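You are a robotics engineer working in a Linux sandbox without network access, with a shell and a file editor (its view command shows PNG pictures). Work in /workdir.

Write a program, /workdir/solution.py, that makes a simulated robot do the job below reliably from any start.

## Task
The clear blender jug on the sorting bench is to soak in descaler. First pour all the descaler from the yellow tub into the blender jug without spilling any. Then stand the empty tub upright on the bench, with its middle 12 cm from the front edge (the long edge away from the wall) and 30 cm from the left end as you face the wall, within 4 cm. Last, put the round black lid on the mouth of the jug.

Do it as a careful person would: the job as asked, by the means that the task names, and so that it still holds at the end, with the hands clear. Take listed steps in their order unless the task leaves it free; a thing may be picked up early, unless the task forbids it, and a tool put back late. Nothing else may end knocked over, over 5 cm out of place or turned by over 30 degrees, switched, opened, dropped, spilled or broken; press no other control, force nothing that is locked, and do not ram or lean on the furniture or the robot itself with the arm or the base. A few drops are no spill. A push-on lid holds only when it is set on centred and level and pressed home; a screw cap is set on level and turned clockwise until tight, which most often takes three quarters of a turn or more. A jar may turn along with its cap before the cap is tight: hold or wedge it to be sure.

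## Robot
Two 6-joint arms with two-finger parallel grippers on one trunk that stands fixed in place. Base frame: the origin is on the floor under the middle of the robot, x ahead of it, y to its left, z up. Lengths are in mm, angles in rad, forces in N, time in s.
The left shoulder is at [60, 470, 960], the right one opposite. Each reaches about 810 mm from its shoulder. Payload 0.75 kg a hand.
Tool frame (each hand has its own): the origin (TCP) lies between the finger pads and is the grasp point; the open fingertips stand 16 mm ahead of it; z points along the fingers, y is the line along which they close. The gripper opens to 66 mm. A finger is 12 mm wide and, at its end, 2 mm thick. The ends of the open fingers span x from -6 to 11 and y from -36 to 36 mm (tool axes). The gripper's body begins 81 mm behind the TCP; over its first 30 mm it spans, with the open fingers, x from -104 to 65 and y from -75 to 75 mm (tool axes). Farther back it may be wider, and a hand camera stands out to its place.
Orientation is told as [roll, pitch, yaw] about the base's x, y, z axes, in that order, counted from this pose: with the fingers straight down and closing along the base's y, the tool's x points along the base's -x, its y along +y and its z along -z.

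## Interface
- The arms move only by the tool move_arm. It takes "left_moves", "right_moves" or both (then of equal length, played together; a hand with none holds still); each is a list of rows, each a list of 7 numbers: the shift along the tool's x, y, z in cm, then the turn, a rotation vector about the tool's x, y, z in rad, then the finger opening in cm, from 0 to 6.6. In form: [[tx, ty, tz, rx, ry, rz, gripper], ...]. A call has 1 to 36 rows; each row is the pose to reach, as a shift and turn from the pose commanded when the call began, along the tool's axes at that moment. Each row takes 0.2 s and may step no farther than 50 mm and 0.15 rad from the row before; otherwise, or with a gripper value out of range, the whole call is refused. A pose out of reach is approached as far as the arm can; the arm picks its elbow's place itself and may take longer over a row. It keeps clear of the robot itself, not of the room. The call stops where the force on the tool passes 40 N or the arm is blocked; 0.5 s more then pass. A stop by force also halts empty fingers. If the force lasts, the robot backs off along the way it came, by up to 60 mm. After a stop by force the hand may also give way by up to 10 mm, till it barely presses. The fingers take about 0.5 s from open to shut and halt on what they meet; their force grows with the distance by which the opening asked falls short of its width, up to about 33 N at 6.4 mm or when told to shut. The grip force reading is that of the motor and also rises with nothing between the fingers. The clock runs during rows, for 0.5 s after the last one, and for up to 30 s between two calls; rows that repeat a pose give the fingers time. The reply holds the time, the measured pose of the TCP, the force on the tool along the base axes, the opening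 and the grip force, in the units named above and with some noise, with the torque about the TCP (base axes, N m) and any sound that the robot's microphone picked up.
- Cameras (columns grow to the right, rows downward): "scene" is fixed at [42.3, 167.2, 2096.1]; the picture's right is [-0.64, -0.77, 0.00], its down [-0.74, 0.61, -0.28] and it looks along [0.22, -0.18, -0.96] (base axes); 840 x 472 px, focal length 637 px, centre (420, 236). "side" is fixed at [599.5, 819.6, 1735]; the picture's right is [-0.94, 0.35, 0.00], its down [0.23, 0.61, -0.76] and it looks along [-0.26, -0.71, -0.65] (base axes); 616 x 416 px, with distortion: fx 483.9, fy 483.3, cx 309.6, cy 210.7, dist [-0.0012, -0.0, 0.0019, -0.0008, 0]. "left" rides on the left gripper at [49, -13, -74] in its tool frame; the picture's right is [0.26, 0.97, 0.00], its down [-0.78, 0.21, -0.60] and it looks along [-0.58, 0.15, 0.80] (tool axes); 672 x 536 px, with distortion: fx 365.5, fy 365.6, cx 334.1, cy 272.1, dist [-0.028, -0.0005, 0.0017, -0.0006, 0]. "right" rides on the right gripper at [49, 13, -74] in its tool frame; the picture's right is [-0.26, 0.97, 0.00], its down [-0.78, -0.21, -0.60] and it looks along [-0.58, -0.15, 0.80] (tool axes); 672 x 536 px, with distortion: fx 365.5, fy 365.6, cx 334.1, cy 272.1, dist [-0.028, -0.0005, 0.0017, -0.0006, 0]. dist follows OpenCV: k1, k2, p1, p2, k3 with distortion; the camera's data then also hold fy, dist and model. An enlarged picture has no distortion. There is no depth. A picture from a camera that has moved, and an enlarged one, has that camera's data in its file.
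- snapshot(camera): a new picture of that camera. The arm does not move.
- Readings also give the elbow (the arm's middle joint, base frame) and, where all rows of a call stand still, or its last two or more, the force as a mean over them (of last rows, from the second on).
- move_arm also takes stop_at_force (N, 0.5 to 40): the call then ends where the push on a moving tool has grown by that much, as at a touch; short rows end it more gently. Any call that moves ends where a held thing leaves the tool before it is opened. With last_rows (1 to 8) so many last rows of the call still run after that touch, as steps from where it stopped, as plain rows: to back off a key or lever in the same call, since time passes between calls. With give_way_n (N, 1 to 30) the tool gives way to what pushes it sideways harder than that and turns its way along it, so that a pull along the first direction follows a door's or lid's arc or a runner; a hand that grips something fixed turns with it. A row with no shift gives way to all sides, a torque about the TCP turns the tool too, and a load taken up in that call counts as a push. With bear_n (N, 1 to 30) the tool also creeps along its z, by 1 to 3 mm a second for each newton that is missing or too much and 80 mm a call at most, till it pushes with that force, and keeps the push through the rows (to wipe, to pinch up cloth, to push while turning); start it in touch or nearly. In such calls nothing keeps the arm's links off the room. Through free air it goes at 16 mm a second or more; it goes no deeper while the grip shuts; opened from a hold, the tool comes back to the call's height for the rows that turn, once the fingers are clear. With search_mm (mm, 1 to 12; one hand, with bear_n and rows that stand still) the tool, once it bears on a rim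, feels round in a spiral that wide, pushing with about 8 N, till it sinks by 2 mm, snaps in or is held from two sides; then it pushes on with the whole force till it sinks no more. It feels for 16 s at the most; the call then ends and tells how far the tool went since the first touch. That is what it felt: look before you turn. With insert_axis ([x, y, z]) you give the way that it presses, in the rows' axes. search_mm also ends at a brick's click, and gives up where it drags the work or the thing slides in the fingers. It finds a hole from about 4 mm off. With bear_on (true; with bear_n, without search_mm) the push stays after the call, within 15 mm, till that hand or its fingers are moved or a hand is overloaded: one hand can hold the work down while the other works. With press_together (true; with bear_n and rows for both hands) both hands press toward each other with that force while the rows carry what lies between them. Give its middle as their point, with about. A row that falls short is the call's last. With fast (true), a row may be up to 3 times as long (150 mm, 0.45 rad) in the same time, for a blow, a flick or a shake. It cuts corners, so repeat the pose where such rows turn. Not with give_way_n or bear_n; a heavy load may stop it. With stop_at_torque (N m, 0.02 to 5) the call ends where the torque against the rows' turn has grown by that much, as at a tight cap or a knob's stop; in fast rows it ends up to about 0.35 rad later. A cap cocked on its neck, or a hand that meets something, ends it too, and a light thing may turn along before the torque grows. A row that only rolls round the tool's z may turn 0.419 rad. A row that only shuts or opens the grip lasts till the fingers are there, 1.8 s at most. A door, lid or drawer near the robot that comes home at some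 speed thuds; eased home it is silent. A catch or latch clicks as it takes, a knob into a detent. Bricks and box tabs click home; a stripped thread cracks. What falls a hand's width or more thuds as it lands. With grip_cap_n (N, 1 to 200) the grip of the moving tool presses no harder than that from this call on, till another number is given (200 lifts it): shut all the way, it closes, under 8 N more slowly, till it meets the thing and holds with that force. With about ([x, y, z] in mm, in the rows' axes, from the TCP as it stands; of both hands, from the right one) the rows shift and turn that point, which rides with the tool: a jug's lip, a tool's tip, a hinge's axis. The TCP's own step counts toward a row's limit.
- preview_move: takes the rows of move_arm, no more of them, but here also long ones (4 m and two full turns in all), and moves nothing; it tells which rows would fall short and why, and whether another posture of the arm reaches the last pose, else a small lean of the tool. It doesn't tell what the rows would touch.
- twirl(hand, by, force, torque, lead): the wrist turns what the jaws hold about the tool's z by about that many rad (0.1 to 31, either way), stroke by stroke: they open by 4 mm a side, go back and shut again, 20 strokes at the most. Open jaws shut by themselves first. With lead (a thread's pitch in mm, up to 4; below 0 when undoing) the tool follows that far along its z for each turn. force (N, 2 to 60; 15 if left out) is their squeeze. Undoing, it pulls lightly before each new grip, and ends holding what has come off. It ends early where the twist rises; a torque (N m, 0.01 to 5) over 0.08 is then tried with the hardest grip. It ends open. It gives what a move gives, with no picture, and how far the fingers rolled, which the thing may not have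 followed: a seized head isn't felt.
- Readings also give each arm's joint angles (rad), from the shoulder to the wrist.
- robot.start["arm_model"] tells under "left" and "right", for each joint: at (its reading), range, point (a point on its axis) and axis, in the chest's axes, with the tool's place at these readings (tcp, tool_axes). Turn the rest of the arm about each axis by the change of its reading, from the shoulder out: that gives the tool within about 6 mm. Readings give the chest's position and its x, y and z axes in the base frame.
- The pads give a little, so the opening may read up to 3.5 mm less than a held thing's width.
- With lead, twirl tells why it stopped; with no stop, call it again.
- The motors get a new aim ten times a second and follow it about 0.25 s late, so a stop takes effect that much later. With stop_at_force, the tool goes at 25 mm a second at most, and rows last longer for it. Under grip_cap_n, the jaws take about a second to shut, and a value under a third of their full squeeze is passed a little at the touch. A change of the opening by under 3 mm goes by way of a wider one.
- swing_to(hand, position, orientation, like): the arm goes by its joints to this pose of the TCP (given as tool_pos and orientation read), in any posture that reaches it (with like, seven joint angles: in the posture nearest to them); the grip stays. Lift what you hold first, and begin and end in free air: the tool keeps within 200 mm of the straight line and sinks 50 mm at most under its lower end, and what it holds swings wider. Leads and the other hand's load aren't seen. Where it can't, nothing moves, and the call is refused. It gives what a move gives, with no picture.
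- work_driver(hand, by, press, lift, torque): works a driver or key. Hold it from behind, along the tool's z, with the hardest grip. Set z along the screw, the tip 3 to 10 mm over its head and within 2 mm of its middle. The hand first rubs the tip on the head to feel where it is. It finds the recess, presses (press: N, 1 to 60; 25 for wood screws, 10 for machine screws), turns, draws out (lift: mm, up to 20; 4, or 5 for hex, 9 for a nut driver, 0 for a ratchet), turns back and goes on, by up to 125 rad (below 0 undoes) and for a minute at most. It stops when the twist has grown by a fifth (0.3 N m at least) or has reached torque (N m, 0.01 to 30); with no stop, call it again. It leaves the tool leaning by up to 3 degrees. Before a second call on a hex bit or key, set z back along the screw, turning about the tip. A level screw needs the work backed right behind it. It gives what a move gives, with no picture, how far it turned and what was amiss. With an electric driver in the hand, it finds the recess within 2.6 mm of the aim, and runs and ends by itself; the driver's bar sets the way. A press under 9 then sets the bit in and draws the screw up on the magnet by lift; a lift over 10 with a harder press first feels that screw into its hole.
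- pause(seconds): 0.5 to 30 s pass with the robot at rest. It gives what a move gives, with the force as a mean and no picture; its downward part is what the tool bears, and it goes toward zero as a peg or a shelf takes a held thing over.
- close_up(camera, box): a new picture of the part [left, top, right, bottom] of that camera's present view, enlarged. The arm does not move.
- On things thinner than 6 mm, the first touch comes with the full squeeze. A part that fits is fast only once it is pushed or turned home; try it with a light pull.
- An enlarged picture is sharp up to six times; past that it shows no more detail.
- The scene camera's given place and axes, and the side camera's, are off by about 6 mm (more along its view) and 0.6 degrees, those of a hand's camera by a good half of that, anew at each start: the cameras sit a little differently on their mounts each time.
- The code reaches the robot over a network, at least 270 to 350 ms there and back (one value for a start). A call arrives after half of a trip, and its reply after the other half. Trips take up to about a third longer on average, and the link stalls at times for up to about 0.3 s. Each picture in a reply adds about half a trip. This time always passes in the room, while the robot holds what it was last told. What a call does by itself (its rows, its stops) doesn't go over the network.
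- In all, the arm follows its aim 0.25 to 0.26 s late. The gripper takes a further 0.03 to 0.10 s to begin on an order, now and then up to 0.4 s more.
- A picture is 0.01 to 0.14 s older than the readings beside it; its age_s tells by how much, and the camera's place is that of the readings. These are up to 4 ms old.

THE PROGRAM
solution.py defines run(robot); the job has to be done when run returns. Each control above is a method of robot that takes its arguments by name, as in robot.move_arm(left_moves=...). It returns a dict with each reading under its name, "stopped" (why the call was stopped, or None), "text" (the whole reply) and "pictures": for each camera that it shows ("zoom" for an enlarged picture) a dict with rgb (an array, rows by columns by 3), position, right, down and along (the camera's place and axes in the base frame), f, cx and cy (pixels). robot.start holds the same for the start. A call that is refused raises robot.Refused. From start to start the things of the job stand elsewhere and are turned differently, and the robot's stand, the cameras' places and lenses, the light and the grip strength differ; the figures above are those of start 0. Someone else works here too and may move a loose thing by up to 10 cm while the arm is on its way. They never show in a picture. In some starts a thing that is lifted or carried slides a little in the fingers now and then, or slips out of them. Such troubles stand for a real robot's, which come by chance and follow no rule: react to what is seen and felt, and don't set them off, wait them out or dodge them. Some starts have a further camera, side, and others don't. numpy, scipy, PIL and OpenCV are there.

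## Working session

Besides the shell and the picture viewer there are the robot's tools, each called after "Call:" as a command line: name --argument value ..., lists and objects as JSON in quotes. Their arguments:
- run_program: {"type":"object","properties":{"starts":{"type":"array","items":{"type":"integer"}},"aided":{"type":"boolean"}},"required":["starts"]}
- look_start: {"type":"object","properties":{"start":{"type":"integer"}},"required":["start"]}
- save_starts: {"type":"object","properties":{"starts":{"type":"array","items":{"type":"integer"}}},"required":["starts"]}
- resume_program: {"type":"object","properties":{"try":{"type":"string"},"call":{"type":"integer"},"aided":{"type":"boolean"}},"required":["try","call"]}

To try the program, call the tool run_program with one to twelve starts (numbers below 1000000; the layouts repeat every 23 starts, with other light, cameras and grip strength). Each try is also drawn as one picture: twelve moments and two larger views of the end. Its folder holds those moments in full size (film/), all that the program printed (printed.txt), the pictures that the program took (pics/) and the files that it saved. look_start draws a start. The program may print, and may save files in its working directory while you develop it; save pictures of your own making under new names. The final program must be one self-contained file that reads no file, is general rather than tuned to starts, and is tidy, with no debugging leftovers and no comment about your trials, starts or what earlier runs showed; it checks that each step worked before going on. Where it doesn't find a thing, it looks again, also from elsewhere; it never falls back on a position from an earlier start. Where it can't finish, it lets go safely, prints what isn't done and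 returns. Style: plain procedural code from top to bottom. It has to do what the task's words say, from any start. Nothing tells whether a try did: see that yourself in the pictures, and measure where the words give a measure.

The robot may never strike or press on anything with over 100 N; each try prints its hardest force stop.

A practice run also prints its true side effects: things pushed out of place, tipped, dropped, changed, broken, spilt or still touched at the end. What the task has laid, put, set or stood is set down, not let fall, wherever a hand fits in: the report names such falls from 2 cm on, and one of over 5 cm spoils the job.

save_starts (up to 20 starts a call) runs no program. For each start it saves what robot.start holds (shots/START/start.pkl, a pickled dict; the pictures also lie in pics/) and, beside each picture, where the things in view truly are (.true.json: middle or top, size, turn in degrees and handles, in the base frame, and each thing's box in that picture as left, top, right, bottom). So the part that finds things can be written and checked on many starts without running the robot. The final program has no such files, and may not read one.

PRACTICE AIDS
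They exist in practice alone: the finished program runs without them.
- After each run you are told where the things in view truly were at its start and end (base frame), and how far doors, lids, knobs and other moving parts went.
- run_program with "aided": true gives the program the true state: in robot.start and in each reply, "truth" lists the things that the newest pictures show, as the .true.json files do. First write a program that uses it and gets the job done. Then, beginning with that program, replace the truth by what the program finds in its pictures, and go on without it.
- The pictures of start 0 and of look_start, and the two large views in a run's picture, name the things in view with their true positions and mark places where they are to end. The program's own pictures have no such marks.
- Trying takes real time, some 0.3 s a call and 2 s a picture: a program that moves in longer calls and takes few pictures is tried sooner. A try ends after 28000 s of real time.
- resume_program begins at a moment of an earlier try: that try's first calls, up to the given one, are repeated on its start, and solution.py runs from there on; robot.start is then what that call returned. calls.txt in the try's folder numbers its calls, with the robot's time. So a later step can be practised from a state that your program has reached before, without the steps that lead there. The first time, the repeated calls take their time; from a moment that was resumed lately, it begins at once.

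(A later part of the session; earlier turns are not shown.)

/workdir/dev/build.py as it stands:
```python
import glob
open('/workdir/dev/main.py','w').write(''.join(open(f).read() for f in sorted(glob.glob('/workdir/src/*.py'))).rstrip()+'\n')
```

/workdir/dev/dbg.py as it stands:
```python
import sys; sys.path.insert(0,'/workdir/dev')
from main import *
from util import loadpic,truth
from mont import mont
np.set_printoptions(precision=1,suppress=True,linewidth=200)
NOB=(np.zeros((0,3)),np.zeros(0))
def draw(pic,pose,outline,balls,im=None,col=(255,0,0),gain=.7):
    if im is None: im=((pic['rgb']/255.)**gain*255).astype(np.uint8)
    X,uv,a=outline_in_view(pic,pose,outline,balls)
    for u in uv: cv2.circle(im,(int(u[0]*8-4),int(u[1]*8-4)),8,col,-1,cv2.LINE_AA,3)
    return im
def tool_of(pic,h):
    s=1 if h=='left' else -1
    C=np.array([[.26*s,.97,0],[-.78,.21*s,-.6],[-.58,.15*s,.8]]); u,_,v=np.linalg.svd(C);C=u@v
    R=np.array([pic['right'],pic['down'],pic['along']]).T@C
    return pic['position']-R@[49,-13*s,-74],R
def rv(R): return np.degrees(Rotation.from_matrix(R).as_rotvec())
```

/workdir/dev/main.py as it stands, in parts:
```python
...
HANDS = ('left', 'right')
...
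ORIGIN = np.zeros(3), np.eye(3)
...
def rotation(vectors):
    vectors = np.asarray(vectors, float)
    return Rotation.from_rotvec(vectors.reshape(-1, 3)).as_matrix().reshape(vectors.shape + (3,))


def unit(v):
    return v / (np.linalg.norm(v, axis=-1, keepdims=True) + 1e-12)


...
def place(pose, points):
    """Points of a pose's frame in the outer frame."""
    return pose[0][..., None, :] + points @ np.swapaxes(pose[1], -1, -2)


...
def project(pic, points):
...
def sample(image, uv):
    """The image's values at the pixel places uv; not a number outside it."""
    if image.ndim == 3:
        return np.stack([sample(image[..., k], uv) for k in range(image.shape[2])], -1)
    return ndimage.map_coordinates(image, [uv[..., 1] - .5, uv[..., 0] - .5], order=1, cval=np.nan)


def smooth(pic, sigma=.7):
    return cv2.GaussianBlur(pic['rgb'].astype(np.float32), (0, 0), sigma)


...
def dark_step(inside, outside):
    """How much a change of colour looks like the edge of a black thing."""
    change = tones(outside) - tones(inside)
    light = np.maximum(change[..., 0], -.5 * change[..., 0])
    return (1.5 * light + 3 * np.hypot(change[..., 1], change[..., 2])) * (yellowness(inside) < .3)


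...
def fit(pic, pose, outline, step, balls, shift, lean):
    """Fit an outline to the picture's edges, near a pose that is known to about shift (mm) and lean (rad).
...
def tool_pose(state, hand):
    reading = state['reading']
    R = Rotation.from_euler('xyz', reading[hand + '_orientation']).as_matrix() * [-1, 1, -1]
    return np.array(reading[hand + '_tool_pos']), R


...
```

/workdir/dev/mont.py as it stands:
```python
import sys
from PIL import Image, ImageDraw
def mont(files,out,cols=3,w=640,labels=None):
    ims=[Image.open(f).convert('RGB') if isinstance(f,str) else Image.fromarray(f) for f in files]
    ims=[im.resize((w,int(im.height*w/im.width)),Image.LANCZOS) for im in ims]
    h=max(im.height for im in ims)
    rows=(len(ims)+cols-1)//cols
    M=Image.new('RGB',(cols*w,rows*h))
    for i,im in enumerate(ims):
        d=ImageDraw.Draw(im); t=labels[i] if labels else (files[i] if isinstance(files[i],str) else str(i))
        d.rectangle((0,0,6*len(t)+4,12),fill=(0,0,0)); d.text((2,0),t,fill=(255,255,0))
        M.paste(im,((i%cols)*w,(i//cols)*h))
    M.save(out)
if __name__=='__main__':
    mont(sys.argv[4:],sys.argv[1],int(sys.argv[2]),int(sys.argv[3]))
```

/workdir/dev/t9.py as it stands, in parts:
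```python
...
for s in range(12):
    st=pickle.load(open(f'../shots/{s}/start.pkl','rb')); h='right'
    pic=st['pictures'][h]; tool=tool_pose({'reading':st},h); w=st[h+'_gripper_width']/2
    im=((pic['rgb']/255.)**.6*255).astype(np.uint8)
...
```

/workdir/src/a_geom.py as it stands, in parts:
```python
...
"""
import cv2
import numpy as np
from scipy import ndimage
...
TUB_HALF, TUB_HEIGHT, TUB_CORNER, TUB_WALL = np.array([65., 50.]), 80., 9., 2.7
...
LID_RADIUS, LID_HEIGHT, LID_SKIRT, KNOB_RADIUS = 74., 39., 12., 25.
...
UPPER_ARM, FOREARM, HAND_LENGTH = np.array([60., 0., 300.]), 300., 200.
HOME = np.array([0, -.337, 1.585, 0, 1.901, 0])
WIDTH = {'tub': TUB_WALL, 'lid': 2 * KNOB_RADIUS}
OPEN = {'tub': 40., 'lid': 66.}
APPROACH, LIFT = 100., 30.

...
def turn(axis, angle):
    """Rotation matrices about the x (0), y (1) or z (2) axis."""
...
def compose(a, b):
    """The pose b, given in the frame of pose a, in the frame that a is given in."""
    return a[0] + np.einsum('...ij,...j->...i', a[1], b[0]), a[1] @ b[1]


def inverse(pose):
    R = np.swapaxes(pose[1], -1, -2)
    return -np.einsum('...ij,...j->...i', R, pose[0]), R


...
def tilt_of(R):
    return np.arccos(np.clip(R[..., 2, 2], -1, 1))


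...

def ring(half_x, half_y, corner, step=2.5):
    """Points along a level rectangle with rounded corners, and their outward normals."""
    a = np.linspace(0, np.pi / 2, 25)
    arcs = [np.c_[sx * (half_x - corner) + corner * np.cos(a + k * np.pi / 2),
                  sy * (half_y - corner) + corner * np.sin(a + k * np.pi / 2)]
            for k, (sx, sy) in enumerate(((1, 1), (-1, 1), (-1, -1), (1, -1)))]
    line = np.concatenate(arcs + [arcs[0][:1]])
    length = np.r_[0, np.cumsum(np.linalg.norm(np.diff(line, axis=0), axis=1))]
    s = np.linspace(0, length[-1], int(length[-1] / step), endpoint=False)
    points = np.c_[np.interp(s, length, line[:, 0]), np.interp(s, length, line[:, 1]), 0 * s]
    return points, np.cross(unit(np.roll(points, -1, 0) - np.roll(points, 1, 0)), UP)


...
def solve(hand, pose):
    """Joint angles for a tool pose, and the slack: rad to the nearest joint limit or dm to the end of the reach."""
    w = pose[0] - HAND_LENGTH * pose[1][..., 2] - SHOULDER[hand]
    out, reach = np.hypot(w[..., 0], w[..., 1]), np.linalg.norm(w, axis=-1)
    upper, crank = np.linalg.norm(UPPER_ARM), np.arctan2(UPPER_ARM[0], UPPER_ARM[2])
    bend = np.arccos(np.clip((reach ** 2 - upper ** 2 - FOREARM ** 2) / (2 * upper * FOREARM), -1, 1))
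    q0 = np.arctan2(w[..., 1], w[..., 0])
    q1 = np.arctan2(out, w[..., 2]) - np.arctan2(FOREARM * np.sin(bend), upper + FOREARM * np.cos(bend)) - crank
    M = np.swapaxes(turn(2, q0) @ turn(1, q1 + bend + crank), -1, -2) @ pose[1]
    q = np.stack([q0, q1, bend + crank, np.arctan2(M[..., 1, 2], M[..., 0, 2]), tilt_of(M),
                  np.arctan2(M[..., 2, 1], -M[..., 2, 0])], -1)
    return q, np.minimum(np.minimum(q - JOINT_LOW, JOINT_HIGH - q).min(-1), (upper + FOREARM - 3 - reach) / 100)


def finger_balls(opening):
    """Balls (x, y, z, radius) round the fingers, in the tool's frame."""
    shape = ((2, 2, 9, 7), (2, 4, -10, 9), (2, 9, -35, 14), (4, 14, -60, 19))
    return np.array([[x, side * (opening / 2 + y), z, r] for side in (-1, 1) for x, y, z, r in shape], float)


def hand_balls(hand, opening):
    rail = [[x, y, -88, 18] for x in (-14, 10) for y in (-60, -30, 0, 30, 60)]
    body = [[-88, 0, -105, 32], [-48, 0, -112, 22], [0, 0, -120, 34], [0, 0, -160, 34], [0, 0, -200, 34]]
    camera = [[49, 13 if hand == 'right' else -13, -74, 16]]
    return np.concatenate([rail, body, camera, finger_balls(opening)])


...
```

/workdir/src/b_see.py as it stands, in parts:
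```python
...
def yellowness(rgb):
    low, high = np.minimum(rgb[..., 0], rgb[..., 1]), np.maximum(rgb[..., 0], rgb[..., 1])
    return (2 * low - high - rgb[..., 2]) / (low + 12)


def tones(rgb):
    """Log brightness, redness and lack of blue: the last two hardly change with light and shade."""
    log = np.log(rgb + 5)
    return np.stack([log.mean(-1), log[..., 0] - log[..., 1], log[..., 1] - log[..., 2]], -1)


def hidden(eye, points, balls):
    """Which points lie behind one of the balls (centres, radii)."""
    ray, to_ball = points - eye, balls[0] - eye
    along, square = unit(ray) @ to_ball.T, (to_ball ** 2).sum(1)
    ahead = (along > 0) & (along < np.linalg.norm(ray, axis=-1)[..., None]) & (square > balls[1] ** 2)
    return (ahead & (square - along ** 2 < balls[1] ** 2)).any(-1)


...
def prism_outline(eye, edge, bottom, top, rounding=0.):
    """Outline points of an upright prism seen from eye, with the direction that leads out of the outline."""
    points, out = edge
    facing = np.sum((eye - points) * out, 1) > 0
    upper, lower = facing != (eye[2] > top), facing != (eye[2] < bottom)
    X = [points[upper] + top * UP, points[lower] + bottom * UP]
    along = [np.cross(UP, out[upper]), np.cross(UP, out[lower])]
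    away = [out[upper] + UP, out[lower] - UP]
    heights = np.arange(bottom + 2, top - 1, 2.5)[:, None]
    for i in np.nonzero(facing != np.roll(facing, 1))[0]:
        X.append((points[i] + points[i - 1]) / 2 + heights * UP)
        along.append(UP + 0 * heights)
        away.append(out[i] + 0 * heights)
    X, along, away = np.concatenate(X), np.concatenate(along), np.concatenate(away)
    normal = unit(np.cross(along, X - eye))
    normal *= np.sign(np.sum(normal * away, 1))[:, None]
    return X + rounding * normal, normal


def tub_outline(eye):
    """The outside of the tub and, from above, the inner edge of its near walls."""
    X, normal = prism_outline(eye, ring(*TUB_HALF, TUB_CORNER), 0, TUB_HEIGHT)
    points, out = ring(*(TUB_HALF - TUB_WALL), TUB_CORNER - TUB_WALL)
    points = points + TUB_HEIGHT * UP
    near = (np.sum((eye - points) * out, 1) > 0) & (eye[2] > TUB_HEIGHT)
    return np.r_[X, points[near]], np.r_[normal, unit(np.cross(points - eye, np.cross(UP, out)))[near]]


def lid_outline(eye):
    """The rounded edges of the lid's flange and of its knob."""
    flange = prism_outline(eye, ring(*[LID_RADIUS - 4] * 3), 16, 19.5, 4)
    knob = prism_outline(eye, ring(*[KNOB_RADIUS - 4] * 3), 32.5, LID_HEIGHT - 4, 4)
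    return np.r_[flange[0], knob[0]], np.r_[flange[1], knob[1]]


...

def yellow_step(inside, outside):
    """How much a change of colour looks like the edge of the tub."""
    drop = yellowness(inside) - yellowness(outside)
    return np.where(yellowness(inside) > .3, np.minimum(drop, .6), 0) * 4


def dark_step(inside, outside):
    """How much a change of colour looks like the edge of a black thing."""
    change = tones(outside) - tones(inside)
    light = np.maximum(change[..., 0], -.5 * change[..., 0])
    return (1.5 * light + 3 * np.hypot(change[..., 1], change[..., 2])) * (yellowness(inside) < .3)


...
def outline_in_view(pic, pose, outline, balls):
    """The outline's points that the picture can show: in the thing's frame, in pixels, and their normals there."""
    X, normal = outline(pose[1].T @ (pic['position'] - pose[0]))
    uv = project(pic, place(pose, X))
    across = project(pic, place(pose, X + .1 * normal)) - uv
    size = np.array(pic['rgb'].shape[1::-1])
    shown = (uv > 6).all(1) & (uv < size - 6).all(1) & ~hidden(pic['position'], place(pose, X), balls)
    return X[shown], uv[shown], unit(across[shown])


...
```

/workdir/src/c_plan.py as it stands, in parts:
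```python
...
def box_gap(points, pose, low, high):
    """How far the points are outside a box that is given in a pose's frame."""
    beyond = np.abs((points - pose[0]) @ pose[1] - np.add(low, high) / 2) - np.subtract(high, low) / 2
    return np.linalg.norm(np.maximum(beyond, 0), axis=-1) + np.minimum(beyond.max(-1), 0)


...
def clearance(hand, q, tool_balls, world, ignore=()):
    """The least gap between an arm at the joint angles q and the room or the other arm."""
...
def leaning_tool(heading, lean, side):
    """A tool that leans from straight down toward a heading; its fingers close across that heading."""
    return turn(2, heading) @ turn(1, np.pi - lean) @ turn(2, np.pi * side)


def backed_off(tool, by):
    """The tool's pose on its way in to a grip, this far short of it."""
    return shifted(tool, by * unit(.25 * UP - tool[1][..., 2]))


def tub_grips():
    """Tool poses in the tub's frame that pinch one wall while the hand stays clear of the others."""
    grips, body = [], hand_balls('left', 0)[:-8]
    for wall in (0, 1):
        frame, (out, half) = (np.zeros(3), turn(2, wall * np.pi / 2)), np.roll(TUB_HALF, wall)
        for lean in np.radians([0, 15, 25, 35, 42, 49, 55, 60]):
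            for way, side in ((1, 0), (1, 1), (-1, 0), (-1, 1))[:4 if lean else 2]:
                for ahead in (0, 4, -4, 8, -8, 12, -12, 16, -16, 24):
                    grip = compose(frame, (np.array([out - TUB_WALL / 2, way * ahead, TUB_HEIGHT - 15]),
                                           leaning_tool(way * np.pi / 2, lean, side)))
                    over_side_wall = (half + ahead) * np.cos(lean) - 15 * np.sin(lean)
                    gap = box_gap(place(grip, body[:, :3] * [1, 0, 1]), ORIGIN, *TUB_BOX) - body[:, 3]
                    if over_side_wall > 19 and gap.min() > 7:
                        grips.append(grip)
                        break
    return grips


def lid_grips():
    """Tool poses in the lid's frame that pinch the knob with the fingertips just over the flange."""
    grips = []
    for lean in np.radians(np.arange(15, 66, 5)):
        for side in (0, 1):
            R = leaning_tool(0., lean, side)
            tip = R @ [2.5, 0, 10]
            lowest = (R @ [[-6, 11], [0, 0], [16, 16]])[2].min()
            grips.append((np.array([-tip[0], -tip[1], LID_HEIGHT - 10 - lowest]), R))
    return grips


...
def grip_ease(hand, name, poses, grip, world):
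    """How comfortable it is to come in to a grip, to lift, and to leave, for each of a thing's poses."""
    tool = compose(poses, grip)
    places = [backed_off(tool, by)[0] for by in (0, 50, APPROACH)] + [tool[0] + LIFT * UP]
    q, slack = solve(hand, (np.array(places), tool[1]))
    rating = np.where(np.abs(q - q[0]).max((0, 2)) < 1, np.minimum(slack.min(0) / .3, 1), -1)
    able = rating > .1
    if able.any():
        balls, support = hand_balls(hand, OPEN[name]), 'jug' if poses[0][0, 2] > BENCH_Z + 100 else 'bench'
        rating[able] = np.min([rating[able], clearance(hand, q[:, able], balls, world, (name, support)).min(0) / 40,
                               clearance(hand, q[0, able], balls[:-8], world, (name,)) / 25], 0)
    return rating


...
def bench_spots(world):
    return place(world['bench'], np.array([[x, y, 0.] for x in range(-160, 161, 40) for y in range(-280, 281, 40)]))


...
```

View /workdir/out/m1.png

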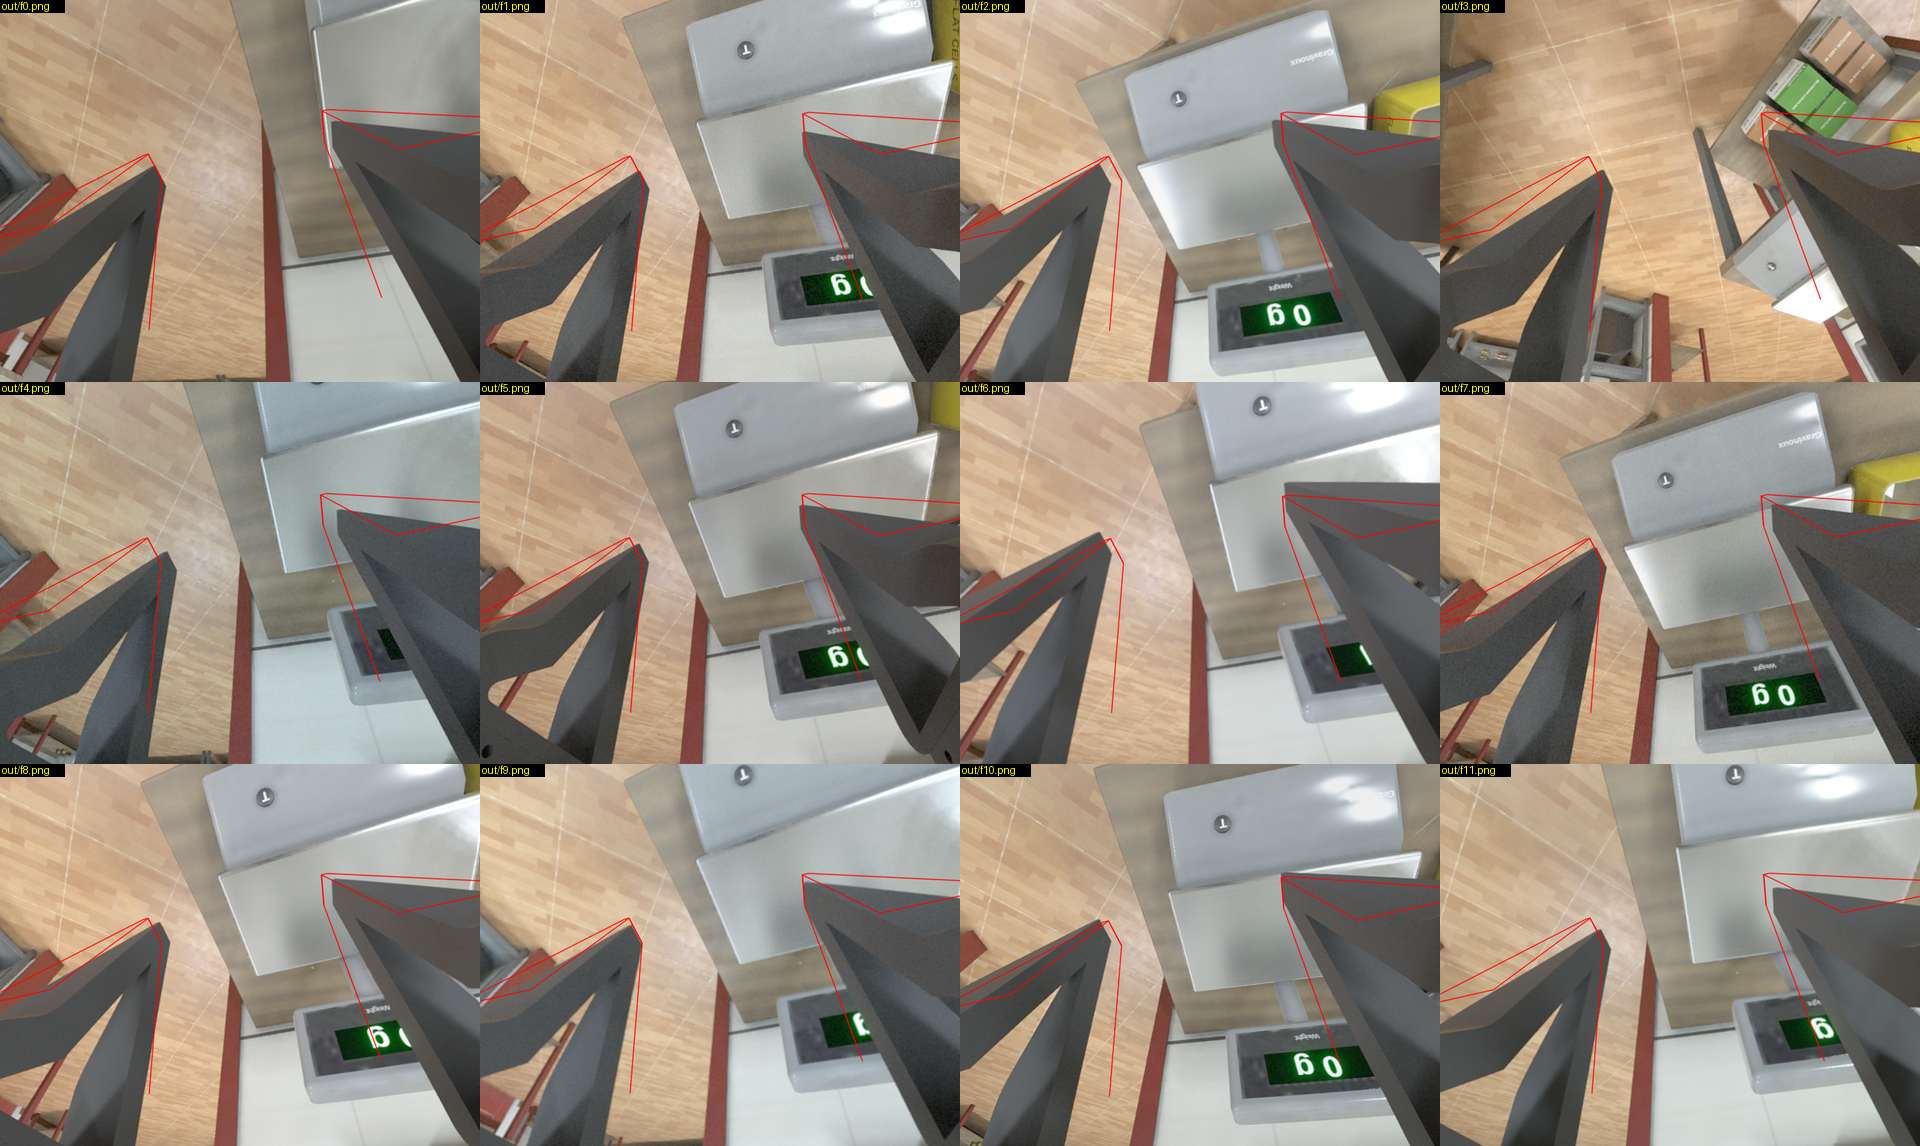

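```bash
cd /workdir/dev; cat > t10.py <<'EOF'
from dbg import *
import pickle
from scipy.optimize import least_squares
from PIL import Image
np.set_printoptions(precision=2)
def edges(m,w,eye):
    xt,xb,zt,yt,ax,ay,bx,y0,by=m; X=[];N=[]
    for sd in (-1,1):
        P=np.array([[xt+ax,yt+ay,zt-36],[xt,yt,zt],[xt,y0,zt],[xb,y0,zt],[xb-bx,y0+by,zt-36]]); P[:,1]=sd*(P[:,1]+w)
        mid=np.array([0,sd*(w+5),-15])
        for a,b,n in ((0,1,24),(2,3,6),(3,4,24)):
            pts=P[a]+np.linspace(.08,.92,n)[:,None]*(P[b]-P[a]); nn=unit(np.cross(P[b]-P[a],pts-eye)); nn*=np.sign(((pts-mid)*nn).sum(1))[:,None]
            X.append(pts);N.append(nn)
    return np.concatenate(X),np.concatenate(N)
m=np.array([8,-4,16,2,8,13,13,0,0.])
D=[]
for s in range(40):
    st=pickle.load(open(f'../shots/{s}/start.pkl','rb'))
    for h in HANDS:
        pic=st['pictures'][h]; p,R=tool_pose({'reading':st},h)
        pic=dict(pic,position=(pic['position']-p)@R,**{a:np.array(pic[a])@R for a in ('right','down','along')})
        D.append([pic,st[h+'_gripper_width']/2,np.zeros(6),s,h])
for it in range(3):
    obs=[]
    for d in D:
        pic,w=d[:2]
        if it<2:
            pose,q=fit(pic,ORIGIN,lambda e:edges(m,w,e),dark_step,NOB,4,.006); d[2]=np.r_[pose[0],np.radians(rv(pose[1]))]
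        pose=(d[2][:3],rotation(d[2][3:])); X,N=edges(m,w,pic['position'])
        uv=project(pic,place(pose,X)); ac=unit(project(pic,place(pose,X+.1*N))-uv)
        off=np.arange(-9,9.1,.25); c=sample(smooth(pic),uv[:,None]+off[:,None]*ac[:,None])
        stg=np.nan_to_num(dark_step(c[:,:-16],c[:,16:])); sl=np.nan_to_num(np.linalg.norm(c[:,4:-12]-c[:,12:-4],axis=-1)); e=(np.maximum(stg,0)*sl).argmax(1)
        obs.append((uv+off[8+e][:,None]*ac,ac,stg[np.arange(len(X)),e]>.3))
    def res1(m,ch,d,o):
        X,_=edges(m,d[1],d[0]['position']); r=((project(d[0],place((ch[:3],rotation(ch[3:])),X))-o[0])*o[1]).sum(1)*o[2]
        return np.r_[np.sign(r)*np.sqrt(np.log1p(r*r)),ch[:3]/3,ch[3:]/.005]
    from scipy.sparse import lil_matrix
    n1=len(res1(m,D[0][2],D[0],obs[0])); S=lil_matrix((n1*80,9+480)); S[:,:9]=1
    for k in range(80): S[k*n1:(k+1)*n1,9+6*k:15+6*k]=1
    r=least_squares(lambda v:np.concatenate([res1(v[:9],v[9+6*k:15+6*k],D[k],obs[k]) for k in range(80)]),np.r_[m,np.concatenate([d[2] for d in D])],jac_sparsity=S,x_scale=np.r_[np.ones(9),np.tile([1,1,1,.01,.01,.01],80)],max_nfev=25)
    m=r.x[:9]; ch=r.x[9:].reshape(80,6)
    for d,c in zip(D,ch): d[2]=c
    print(m,'mean',ch.mean(0),'sd',ch.std(0)*[1,1,1,57,57,57],'rms',r.fun.std())
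print(np.abs(ch[:,:3]).max(0)); print(ch[[7,13,3,5],:3])
for k in range(12):
    pic,w,c=D[k+6][:3]; Image.fromarray(draw(pic,(c[:3],rotation(c[3:])),lambda e:edges(m,w,e),NOB)).save(f'../out/f{k}.png')
EOF
time python3 t10.py; cd ..; python3 dev/mont.py out/m1.png 3 560 out/f{0,1,2,3,6,7}.png
```

```text
[ 8.16 -0.53 15.66  3.97  7.69 13.98 14.47 -0.65  3.94] mean [-0.    0.71 -0.02 -0.   -0.    0.  ] sd [2.59 2.54 3.97 0.19 0.34 0.38] rms 0.8236446480858735
[ 8.89 -0.23 14.48  3.2   7.49 14.58 13.09 -0.86  3.73] mean [ 0.01  0.09 -0.03 -0.   -0.    0.  ] sd [3.06 2.37 3.44 0.17 0.15 0.23] rms 0.5006216794683143
[ 9.01 -0.12 14.33  2.83  7.49 14.79 13.01 -0.91  3.62] mean [ 0.01  0.09 -0.02 -0.    0.    0.  ] sd [3.05 2.36 3.43 0.16 0.14 0.22] rms 0.4975722681337173
[8.24 6.86 8.6 ]
[[-5.12  2.43  0.52]
 [ 8.24  0.29 -5.01]
 [-5.73 -0.11  1.26]
 [ 1.32 -3.28 -2.89]]
real	1m38.694s
user	1m36.022s
sys	0m2.700s
```

View /workdir/out/m1.png

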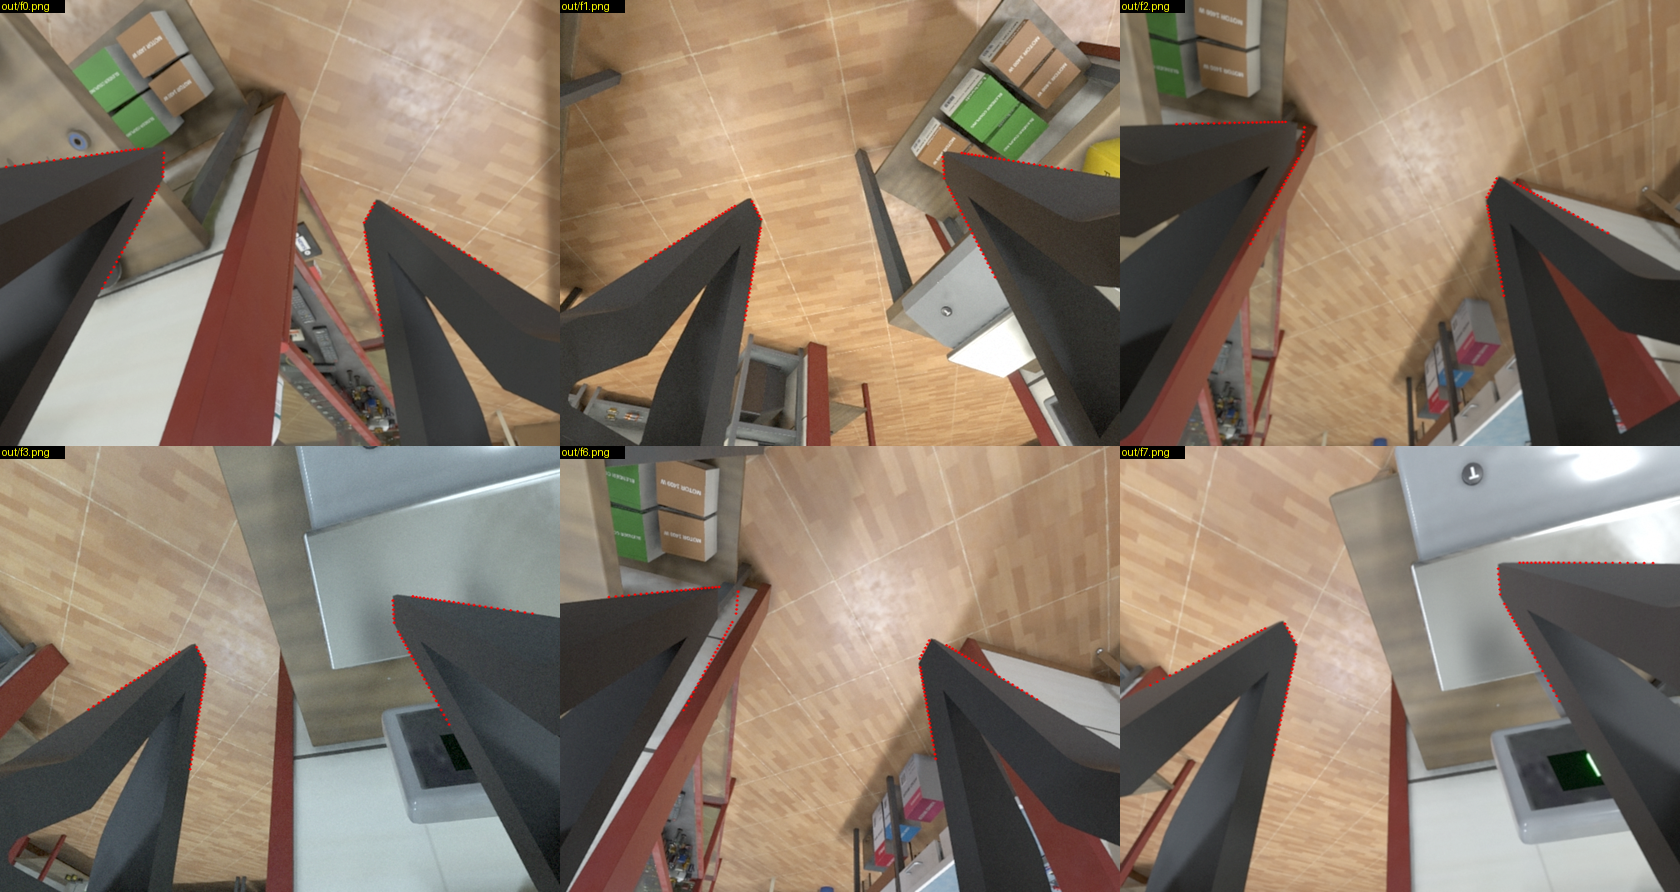

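```bash
cd /workdir; cp -r src src_v1; python3 - <<'EOF'
import re
def sub(f,a,b,n=1):
    s=open('src/'+f).read(); assert s.count(a)>=1,(f,a); assert n==0 or s.count(a)==n,(f,a,s.count(a)); open('src/'+f,'w').write(s.replace(a,b))
f='a_geom.py'
sub(f,'''WIDTH = {''','''# The slack that is left as the wrist gets farther from the shoulder: a stretched arm reads its friction as a large force.
REACH, REACH_SLACK = (500, 545, 575, 600, 700), (.75, .3, .11, 0, -1)
FINGER_BALLS = np.array([[4.5, 1.5, 11, 5.5], [0, 4, 0, 6], [7, 4, 0, 6], [-3, 7, -14, 8], [8, 7, -14, 8], [-7, 11, -32, 11],
                         [9, 11, -32, 11], [-15, 11, -54, 13], [16, 11, -50, 13], [0, 11, -70, 20]])
FINGER_EDGES = np.array([[[16.5, 17.6, -21.7], [9, 2.8, 14.3]], [[9, -.9, 14.3], [-.1, -.9, 14.3]],
                         [[-.1, -.9, 14.3], [-13.1, 2.7, -21.7]]])
WIDTH = {''')
sub(f,"APPROACH, LIFT = 100., 30.","MIDDLE = {'tub': TUB_HEIGHT / 2, 'lid': LID_HEIGHT / 2}\nAPPROACH, LIFT = 80., 30.")
sub(f,"def ring(half_x, half_y, corner, step=2.5):","def ring(half_x, half_y, corner, step=.8):")
sub(f,'''rad to the nearest joint limit or dm to the end of the reach."""''','''the way left to a joint's limit or the end of the reach."""''')
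sub(f,"(upper + FOREARM - 3 - reach) / 100)","np.interp(reach, REACH, REACH_SLACK))")
sub(f,'''    shape = ((2, 2, 9, 7), (2, 4, -10, 9), (2, 9, -35, 14), (4, 14, -60, 19))
    return np.array([[x, side * (opening / 2 + y), z, r] for side in (-1, 1) for x, y, z, r in shape], float)
''','''    finger = FINGER_BALLS + [0, opening / 2, 0, 0]
    return np.r_[finger, finger * [1, -1, 1, 1]]
''')
sub(f,'''def hand_balls(hand, opening):
    rail =''','''def palm_balls(hand):
    rail =''')
sub(f,'''    camera = [[49, 13 if hand == 'right' else -13, -74, 16]]
    return np.concatenate([rail, body, camera, finger_balls(opening)])
''','''    camera = [[53, 14 if hand == 'right' else -14, -80, 16]]
    return np.array(rail + body + camera, float)


def hand_balls(hand, opening):
    return np.r_[palm_balls(hand), finger_balls(opening)]
''')
f='b_see.py'
sub(f,"np.arange(bottom + 2, top - 1, 2.5)","np.arange(bottom + 2, top - 1, .8)")
s=open('src/'+f).read()
a=s.index("def tub_outline"); b=s.index("def lid_outline")
s=s[:a]+'''def tub_outline(eye):
    return prism_outline(eye, ring(*TUB_HALF, TUB_CORNER), 0, TUB_HEIGHT)


'''+s[b:]
open('src/'+f,'w').write(s)
sub(f,'''def yellow_step(''','''def finger_outline(eye, opening):
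    """The edges of the fingers that stand out in the hand's own camera."""
    X, normals = [], []
    for mirror in ([1, 1, 1], [1, -1, 1]):
        middle = np.array([0, opening / 2 + 5, -15]) * mirror
        for start, end in (FINGER_EDGES + [0, opening / 2, 0]) * mirror:
            X.append(np.linspace(start, end, 40)[3:-3])
            normal = unit(np.cross(end - start, X[-1] - eye))
            normals.append(normal * np.sign(np.sum((X[-1] - middle) * normal, 1))[:, None])
    return np.concatenate(X), np.concatenate(normals)


def yellow_step(''')
sub(f,'''    return (1.5 * light + 3 * np.hypot(change[..., 1], change[..., 2])) * (yellowness(inside) < .3)''',
'''    colourless = np.linalg.norm(tones(inside)[..., 1:], axis=-1) < .45
    return (1.5 * light + 3 * np.linalg.norm(change[..., 1:], axis=-1)) * colourless''')
sub(f,'''    """The outline's points that the picture can show: in the thing's frame, in pixels, and their normals there."""''',
'''    """Evenly spread outline points that the picture can show: in the thing's frame, in pixels, and their normals there."""''')
sub(f,'''    shown = (uv > 6).all(1) & (uv < size - 6).all(1) & ~hidden(pic['position'], place(pose, X), balls)
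''','''    shown = np.sort(np.unique(uv // 6 @ [1, size[0]], return_index=True)[1])
    shown = shown[(uv[shown] > 6).all(1) & (uv[shown] < size - 6).all(1)]
    shown = shown[~hidden(pic['position'], place(pose, X[shown]), balls)]
''')
f='c_plan.py'
s=open('src/'+f).read()
a=s.index("def tub_grips"); b=s.index("def lid_grips")
s=s[:a]+'''def clears_tub(frame, grip, half, out):
    """Whether the hand stays off the tub on its way in to a grip on the wall at x = out of a frame in the tub."""
    way_in = compose(inverse(frame), backed_off(grip, np.arange(0, 41, 5.)[:, None]))
    walls = [((-out, y - TUB_WALL / 2, 0), (out, y + TUB_WALL / 2, TUB_HEIGHT)) for y in np.array([-1, 1]) * (half - TUB_WALL / 2)]
    return all((box_gap(place(way_in, balls[:, :3] * [1, 0, 1]), ORIGIN, *wall) - balls[:, 3]).min() > least
               for balls, least in ((palm_balls('left'), 6), (FINGER_BALLS, 4)) for wall in walls)


@cache
def tub_grips():
    """Tool poses in the tub's frame that pinch one wall, as near its middle as the hand's shape allows."""
    grips = []
    for wall in (0, 1):
        frame, (out, half) = (np.zeros(3), turn(2, wall * np.pi / 2)), np.roll(TUB_HALF, wall)
        for lean in np.radians([0, 15, 25, 35, 42, 49, 55]):
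            for way, side in ((1, 0), (1, 1), (-1, 0), (-1, 1))[:4 if lean else 2]:
                tries = [compose(frame, (np.array([out - TUB_WALL / 2, way * ahead, TUB_HEIGHT - 12]),
                                         leaning_tool(way * np.pi / 2, lean, side))) for ahead in range(0, 21, 2)]
                grips += [grip for grip in tries if clears_tub(frame, grip, half, out)][:1]
    return grips


'''+s[b:]
open('src/'+f,'w').write(s)
sub('a_geom.py','import cv2\n','from functools import cache\n\nimport cv2\n')
sub(f,"for by in (0, 50, APPROACH)]","for by in (0, APPROACH / 2, APPROACH)]")
sub(f,"clearance(hand, q[0, able], balls[:-8], world, (name,))","clearance(hand, q[0, able], palm_balls(hand), world, (name,))")
sub(f,"for y in range(-280, 281, 40)]","for y in range(-260, 221, 40)]")
EOF
python3 dev/build.py; cd dev; cat t4.py; python3 - <<'EOF'
from dbg import *
for g in tub_grips(): 
    if g[0][0]>=0 and g[0][1]>=0: print(g[0],'lean %.0f'%np.degrees(np.pi-tilt_of(g[1])),'up' if g[1][2,0]>0 else 'dn',g[1][:2,2])
print(len(tub_grips()))
EOF
```

```text
from dbg import *
import plan,time
def wd(s):
    W=plan.world(truth(s)); w={k:on_bench(W[k][0],W[k][1]) for k in('bench','scale','tub','jug','lid')}
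    if s%23==3: w['scale']=compose(w['bench'],(np.array([-137,-170,0.]),np.eye(3)))
    for h in HANDS: w[h]=arm_balls(h,HOME,hand_balls(h,66))
    return w
def show(p):
    if p is None: return 'None'
    rt,h,g,a,b=p
    return f"{rt:.2f} {h} {g[0]} lean {np.degrees(np.pi-tilt_of(g[1])):.0f} {'up' if g[1][2,0]>0 else 'dn'} -> {b[0]}"
if __name__=='__main__':
  for s in range(23):
    w=wd(s);t=time.time();u=pouring_uses(w);p=choose('tub',u,w)
    print(s,'tub',len(u),show(p),round(time.time()-t,1))
    if p is None or p[0]<.55: print('      detour',show(choose('tub',detour_uses('tub',u,w),w)),round(time.time()-t,1))
    w['tub']=compose(w['bench'],(TUB_SPOT,np.eye(3)));t=time.time()
    eye=loadpic(f'/workdir/shots/{s}/pics/000_scene.png')['position']
    u=resting_uses('lid',lambda h,g:rest_on_jug(h,g,w,eye));p=choose('lid',u,w)
    print(s,'lid',len(u),show(p),round(time.time()-t,1))
    if p is None or p[0]<.55: print('      detour',show(choose('lid',detour_uses('lid',u,w),w)),round(time.time()-t,1))
[63.6  0.  68. ] lean 0 dn [0. 0.]
[63.6  0.  68. ] lean 0 up [0. 0.]
[63.6  0.  68. ] lean 15 dn [0.  0.3]
[63.6  0.  68. ] lean 15 up [0.  0.3]
[63.6  0.  68. ] lean 15 dn [ 0.  -0.3]
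[63.6  0.  68. ] lean 15 up [ 0.  -0.3]
[63.6  0.  68. ] lean 25 dn [0.  0.4]
[63.6  0.  68. ] lean 25 up [0.  0.4]
[63.6  0.  68. ] lean 25 dn [ 0.  -0.4]
[63.6  0.  68. ] lean 25 up [ 0.  -0.4]
[63.6  0.  68. ] lean 35 dn [0.  0.6]
[63.6  0.  68. ] lean 35 up [0.  0.6]
[63.6  0.  68. ] lean 35 dn [ 0.  -0.6]
[63.6  0.  68. ] lean 35 up [ 0.  -0.6]
[63.6  8.  68. ] lean 42 dn [0.  0.7]
[63.6  0.  68. ] lean 42 up [0.  0.7]
[63.6  0.  68. ] lean 42 up [ 0.  -0.7]
[63.6 16.  68. ] lean 49 dn [0.  0.8]
[63.6 16.  68. ] lean 49 up [0.  0.8]
[ 0.  48.6 68. ] lean 0 dn [-0.  0.]
[ 0.  48.6 68. ] lean 0 up [-0.  0.]
[ 0.  48.6 68. ] lean 15 dn [-0.3  0. ]
[ 0.  48.6 68. ] lean 15 up [-0.3  0. ]
[ 0.  48.6 68. ] lean 15 dn [ 0.3 -0. ]
[ 0.  48.6 68. ] lean 15 up [ 0.3 -0. ]
[ 0.  48.6 68. ] lean 25 dn [-0.4  0. ]
[ 0.  48.6 68. ] lean 25 up [-0.4  0. ]
[ 0.  48.6 68. ] lean 25 dn [ 0.4 -0. ]
[ 0.  48.6 68. ] lean 25 up [ 0.4 -0. ]
[ 0.  48.6 68. ] lean 35 dn [-0.6  0. ]
[ 0.  48.6 68. ] lean 35 up [-0.6  0. ]
[ 0.  48.6 68. ] lean 35 dn [ 0.6 -0. ]
[ 0.  48.6 68. ] lean 35 up [ 0.6 -0. ]
[ 0.  48.6 68. ] lean 42 dn [-0.7  0. ]
[ 0.  48.6 68. ] lean 42 up [-0.7  0. ]
[ 0.  48.6 68. ] lean 42 dn [ 0.7 -0. ]
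[ 0.  48.6 68. ] lean 42 up [ 0.7 -0. ]
[ 2.  48.6 68. ] lean 49 dn [0.8 0. ]
[ 2.  48.6 68. ] lean 49 up [0.8 0. ]
[ 8.  48.6 68. ] lean 55 up [0.8 0. ]
46
```

```bash
cd /workdir/dev; time python3 t4.py
```

```text
0 tub 46 1.00 left [ 2.  48.6 68. ] lean 49 dn -> [ 395.8  256.4 1104.2] 10.1
0 lid 26 0.82 left [-7.4 -0.  46.5] lean 60 dn -> [ 324.   182.3 1083. ] 3.4
1 tub 62 0.47 right [ 8.  48.6 68. ] lean 55 up -> [ 291.4  133.5 1104.2] 13.4
      detour 0.69 right [63.6  0.  68. ] lean 0 dn -> [ 320. -160.  890.] 17.1
1 lid 32 0.70 right [-7.4 -0.  46.5] lean 60 dn -> [ 363.2   59.4 1083. ] 2.7
2 tub 46 0.40 right [ 8.  48.6 68. ] lean 55 up -> [ 363.2   90.8 1104.2] 10.9
      detour 0.63 right [63.6  0.  68. ] lean 0 dn -> [ 490. -210.  890.] 19.4
2 lid 26 0.91 right [-6.1 -0.  47.7] lean 50 dn -> [ 435.    16.7 1083. ] 3.8
3 tub 52 0.38 right [ 63.6 -16.   68. ] lean 49 dn -> [ 299.8  123.8 1101.5] 9.9
      detour None 10.4
3 lid 29 0.87 left [-6.8 -0.  47.2] lean 55 dn -> [ 390.    78.4 1083. ] 3.9
4 tub 46 0.96 left [63.6  8.  68. ] lean 42 dn -> [ 242.3  118.6 1103.7] 9.6
4 lid 28 0.66 right [-7.4 -0.  46.5] lean 60 dn -> [ 344.  134. 1083.] 3.1
5 tub 64 0.56 right [ 63.6 -16.   68. ] lean 49 dn -> [ 247.8  123.6 1104.2] 12.3
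5 lid 33 0.78 right [-6.1 -0.  47.7] lean 50 dn -> [ 342.    81.5 1083. ] 3.7
6 tub 62 None 9.2
      detour 0.60 right [ 0.  48.6 68. ] lean 0 dn -> [ 370. -110.  890.] 13.1
6 lid 31 0.61 right [-7.4 -0.  46.5] lean 60 dn -> [ 376.    58.1 1083. ] 3.1
7 tub 62 0.18 right [ 0.  48.6 68. ] lean 35 dn -> [ 312.3   91.6 1103.7] 10.4
      detour 0.85 right [ 0.  48.6 68. ] lean 0 dn -> [ 450. -210.  890.] 14.4
7 lid 31 0.89 right [-5.3 -0.  48.1] lean 45 dn -> [ 380.3   14.6 1083. ] 2.6
8 tub 66 0.85 right [ 63.6 -16.   68. ] lean 49 dn -> [ 253.3   89.7 1104.2] 10.9
8 lid 34 0.91 right [-6.1 -0.  47.7] lean 50 dn -> [ 347.5   47.6 1083. ] 2.4
9 tub 66 0.69 right [63.6 16.  68. ] lean 49 dn -> [ 443.3  -14.5 1104.2] 11.2
9 lid 32 0.92 right [-7.4 -0.  46.5] lean 60 dn -> [ 359.7   46.  1083. ] 2.5
10 tub 64 0.60 right [ 63.6 -16.   68. ] lean 49 dn -> [ 237.5  122.1 1104.2] 11.1
10 lid 33 0.99 right [-6.8 -0.  47.2] lean 55 dn -> [ 331.7   80.  1083. ] 2.5
11 tub 74 0.66 right [ 8.  48.6 68. ] lean 55 up -> [ 190.4   39.  1101.5] 13.5
11 lid 37 0.94 right [-5.3 -0.  48.1] lean 45 dn -> [ 288.6   62.1 1083. ] 3.3
12 tub 68 0.85 right [63.6 16.  68. ] lean 49 dn -> [ 416.4    4.  1104.2] 11.7
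12 lid 35 1.00 right [-6.8 -0.  47.2] lean 55 dn -> [ 332.8   64.5 1083. ] 3.8
13 tub 56 0.74 right [ 63.6 -16.   68. ] lean 49 dn -> [ 284.9   88.5 1104.2] 10.2
13 lid 30 0.97 right [-6.8 -0.  47.2] lean 55 dn -> [ 379.1   46.3 1083. ] 4.4
14 tub 46 0.69 left [ 0.  48.6 68. ] lean 35 dn -> [ 239.   142.8 1101.5] 11.6
14 lid 28 1.00 left [-6.1 -0.  47.7] lean 50 dn -> [ 339.8  137.  1083. ] 3.9
15 tub 48 0.76 left [ 2.  48.6 68. ] lean 49 dn -> [ 439.3  171.9 1101.5] 21.6
15 lid 29 0.77 right [-7.4 -0.  46.5] lean 60 dn -> [ 379.   91. 1083.] 2.1
16 tub 28 None 1.9
      detour 0.79 right [63.6  0.  68. ] lean 0 dn -> [ 360. -120.  890.] 8.2
16 lid 20 0.57 right [-7.4 -0.  46.5] lean 60 dn -> [ 474.6   61.9 1083. ] 4.5
17 tub 52 0.24 right [63.6  8.  68. ] lean 42 dn -> [ 454.5   25.9 1101.5] 10.2
      detour 0.84 right [ 0.  48.6 68. ] lean 15 dn -> [ 360. -120.  890.] 15.5
17 lid 30 0.91 right [-7.4 -0.  46.5] lean 60 dn -> [ 370.1   81.3 1083. ] 2.9
18 tub 44 0.50 left [63.6  0.  68. ] lean 15 dn -> [ 343.2   76.2 1101.5] 8.2
      detour 0.93 right [63.6  0.  68. ] lean 15 dn -> [360. -60. 890.] 11.5
18 lid 22 0.31 right [-8.  -0.  45.7] lean 65 dn -> [ 424.1  136.5 1083. ] 2.4
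      detour None 3.0
19 tub 58 0.76 right [ 8.  48.6 68. ] lean 55 up -> [ 290.3   19.5 1101.5] 8.6
19 lid 30 0.84 right [-6.8 -0.  47.2] lean 55 dn -> [ 390.5    7.7 1083. ] 2.8
20 tub 62 0.41 right [63.6 16.  68. ] lean 49 dn -> [ 436.7    9.2 1104.2] 11.5
      detour 0.83 right [ 0.  48.6 68. ] lean 0 dn -> [ 320. -160.  890.] 18.4
20 lid 32 0.99 right [-7.4 -0.  46.5] lean 60 dn -> [ 353.1   69.7 1083. ] 5.3
21 tub 50 0.28 right [ 63.6 -16.   68. ] lean 49 dn -> [ 276.8  144.2 1101.5] 10.4
      detour 0.62 right [ 0.  48.6 68. ] lean 15 dn -> [ 370. -160.  890.] 19.5
21 lid 31 0.68 right [-7.4 -0.  46.5] lean 60 dn -> [ 367.    98.8 1083. ] 3.7
22 tub 50 0.27 right [ 63.6 -16.   68. ] lean 49 up -> [ 201.2  167.9 1101.5] 21.2
      detour 0.95 right [ 0.  48.6 68. ] lean 0 up -> [320. -70. 890.] 28.5
22 lid 30 0.90 left [-7.4 -0.  46.5] lean 60 dn -> [ 297.9  138.9 1083. ] 3.2
real	6m35.368s
user	4m23.113s
sys	2m12.124s
```

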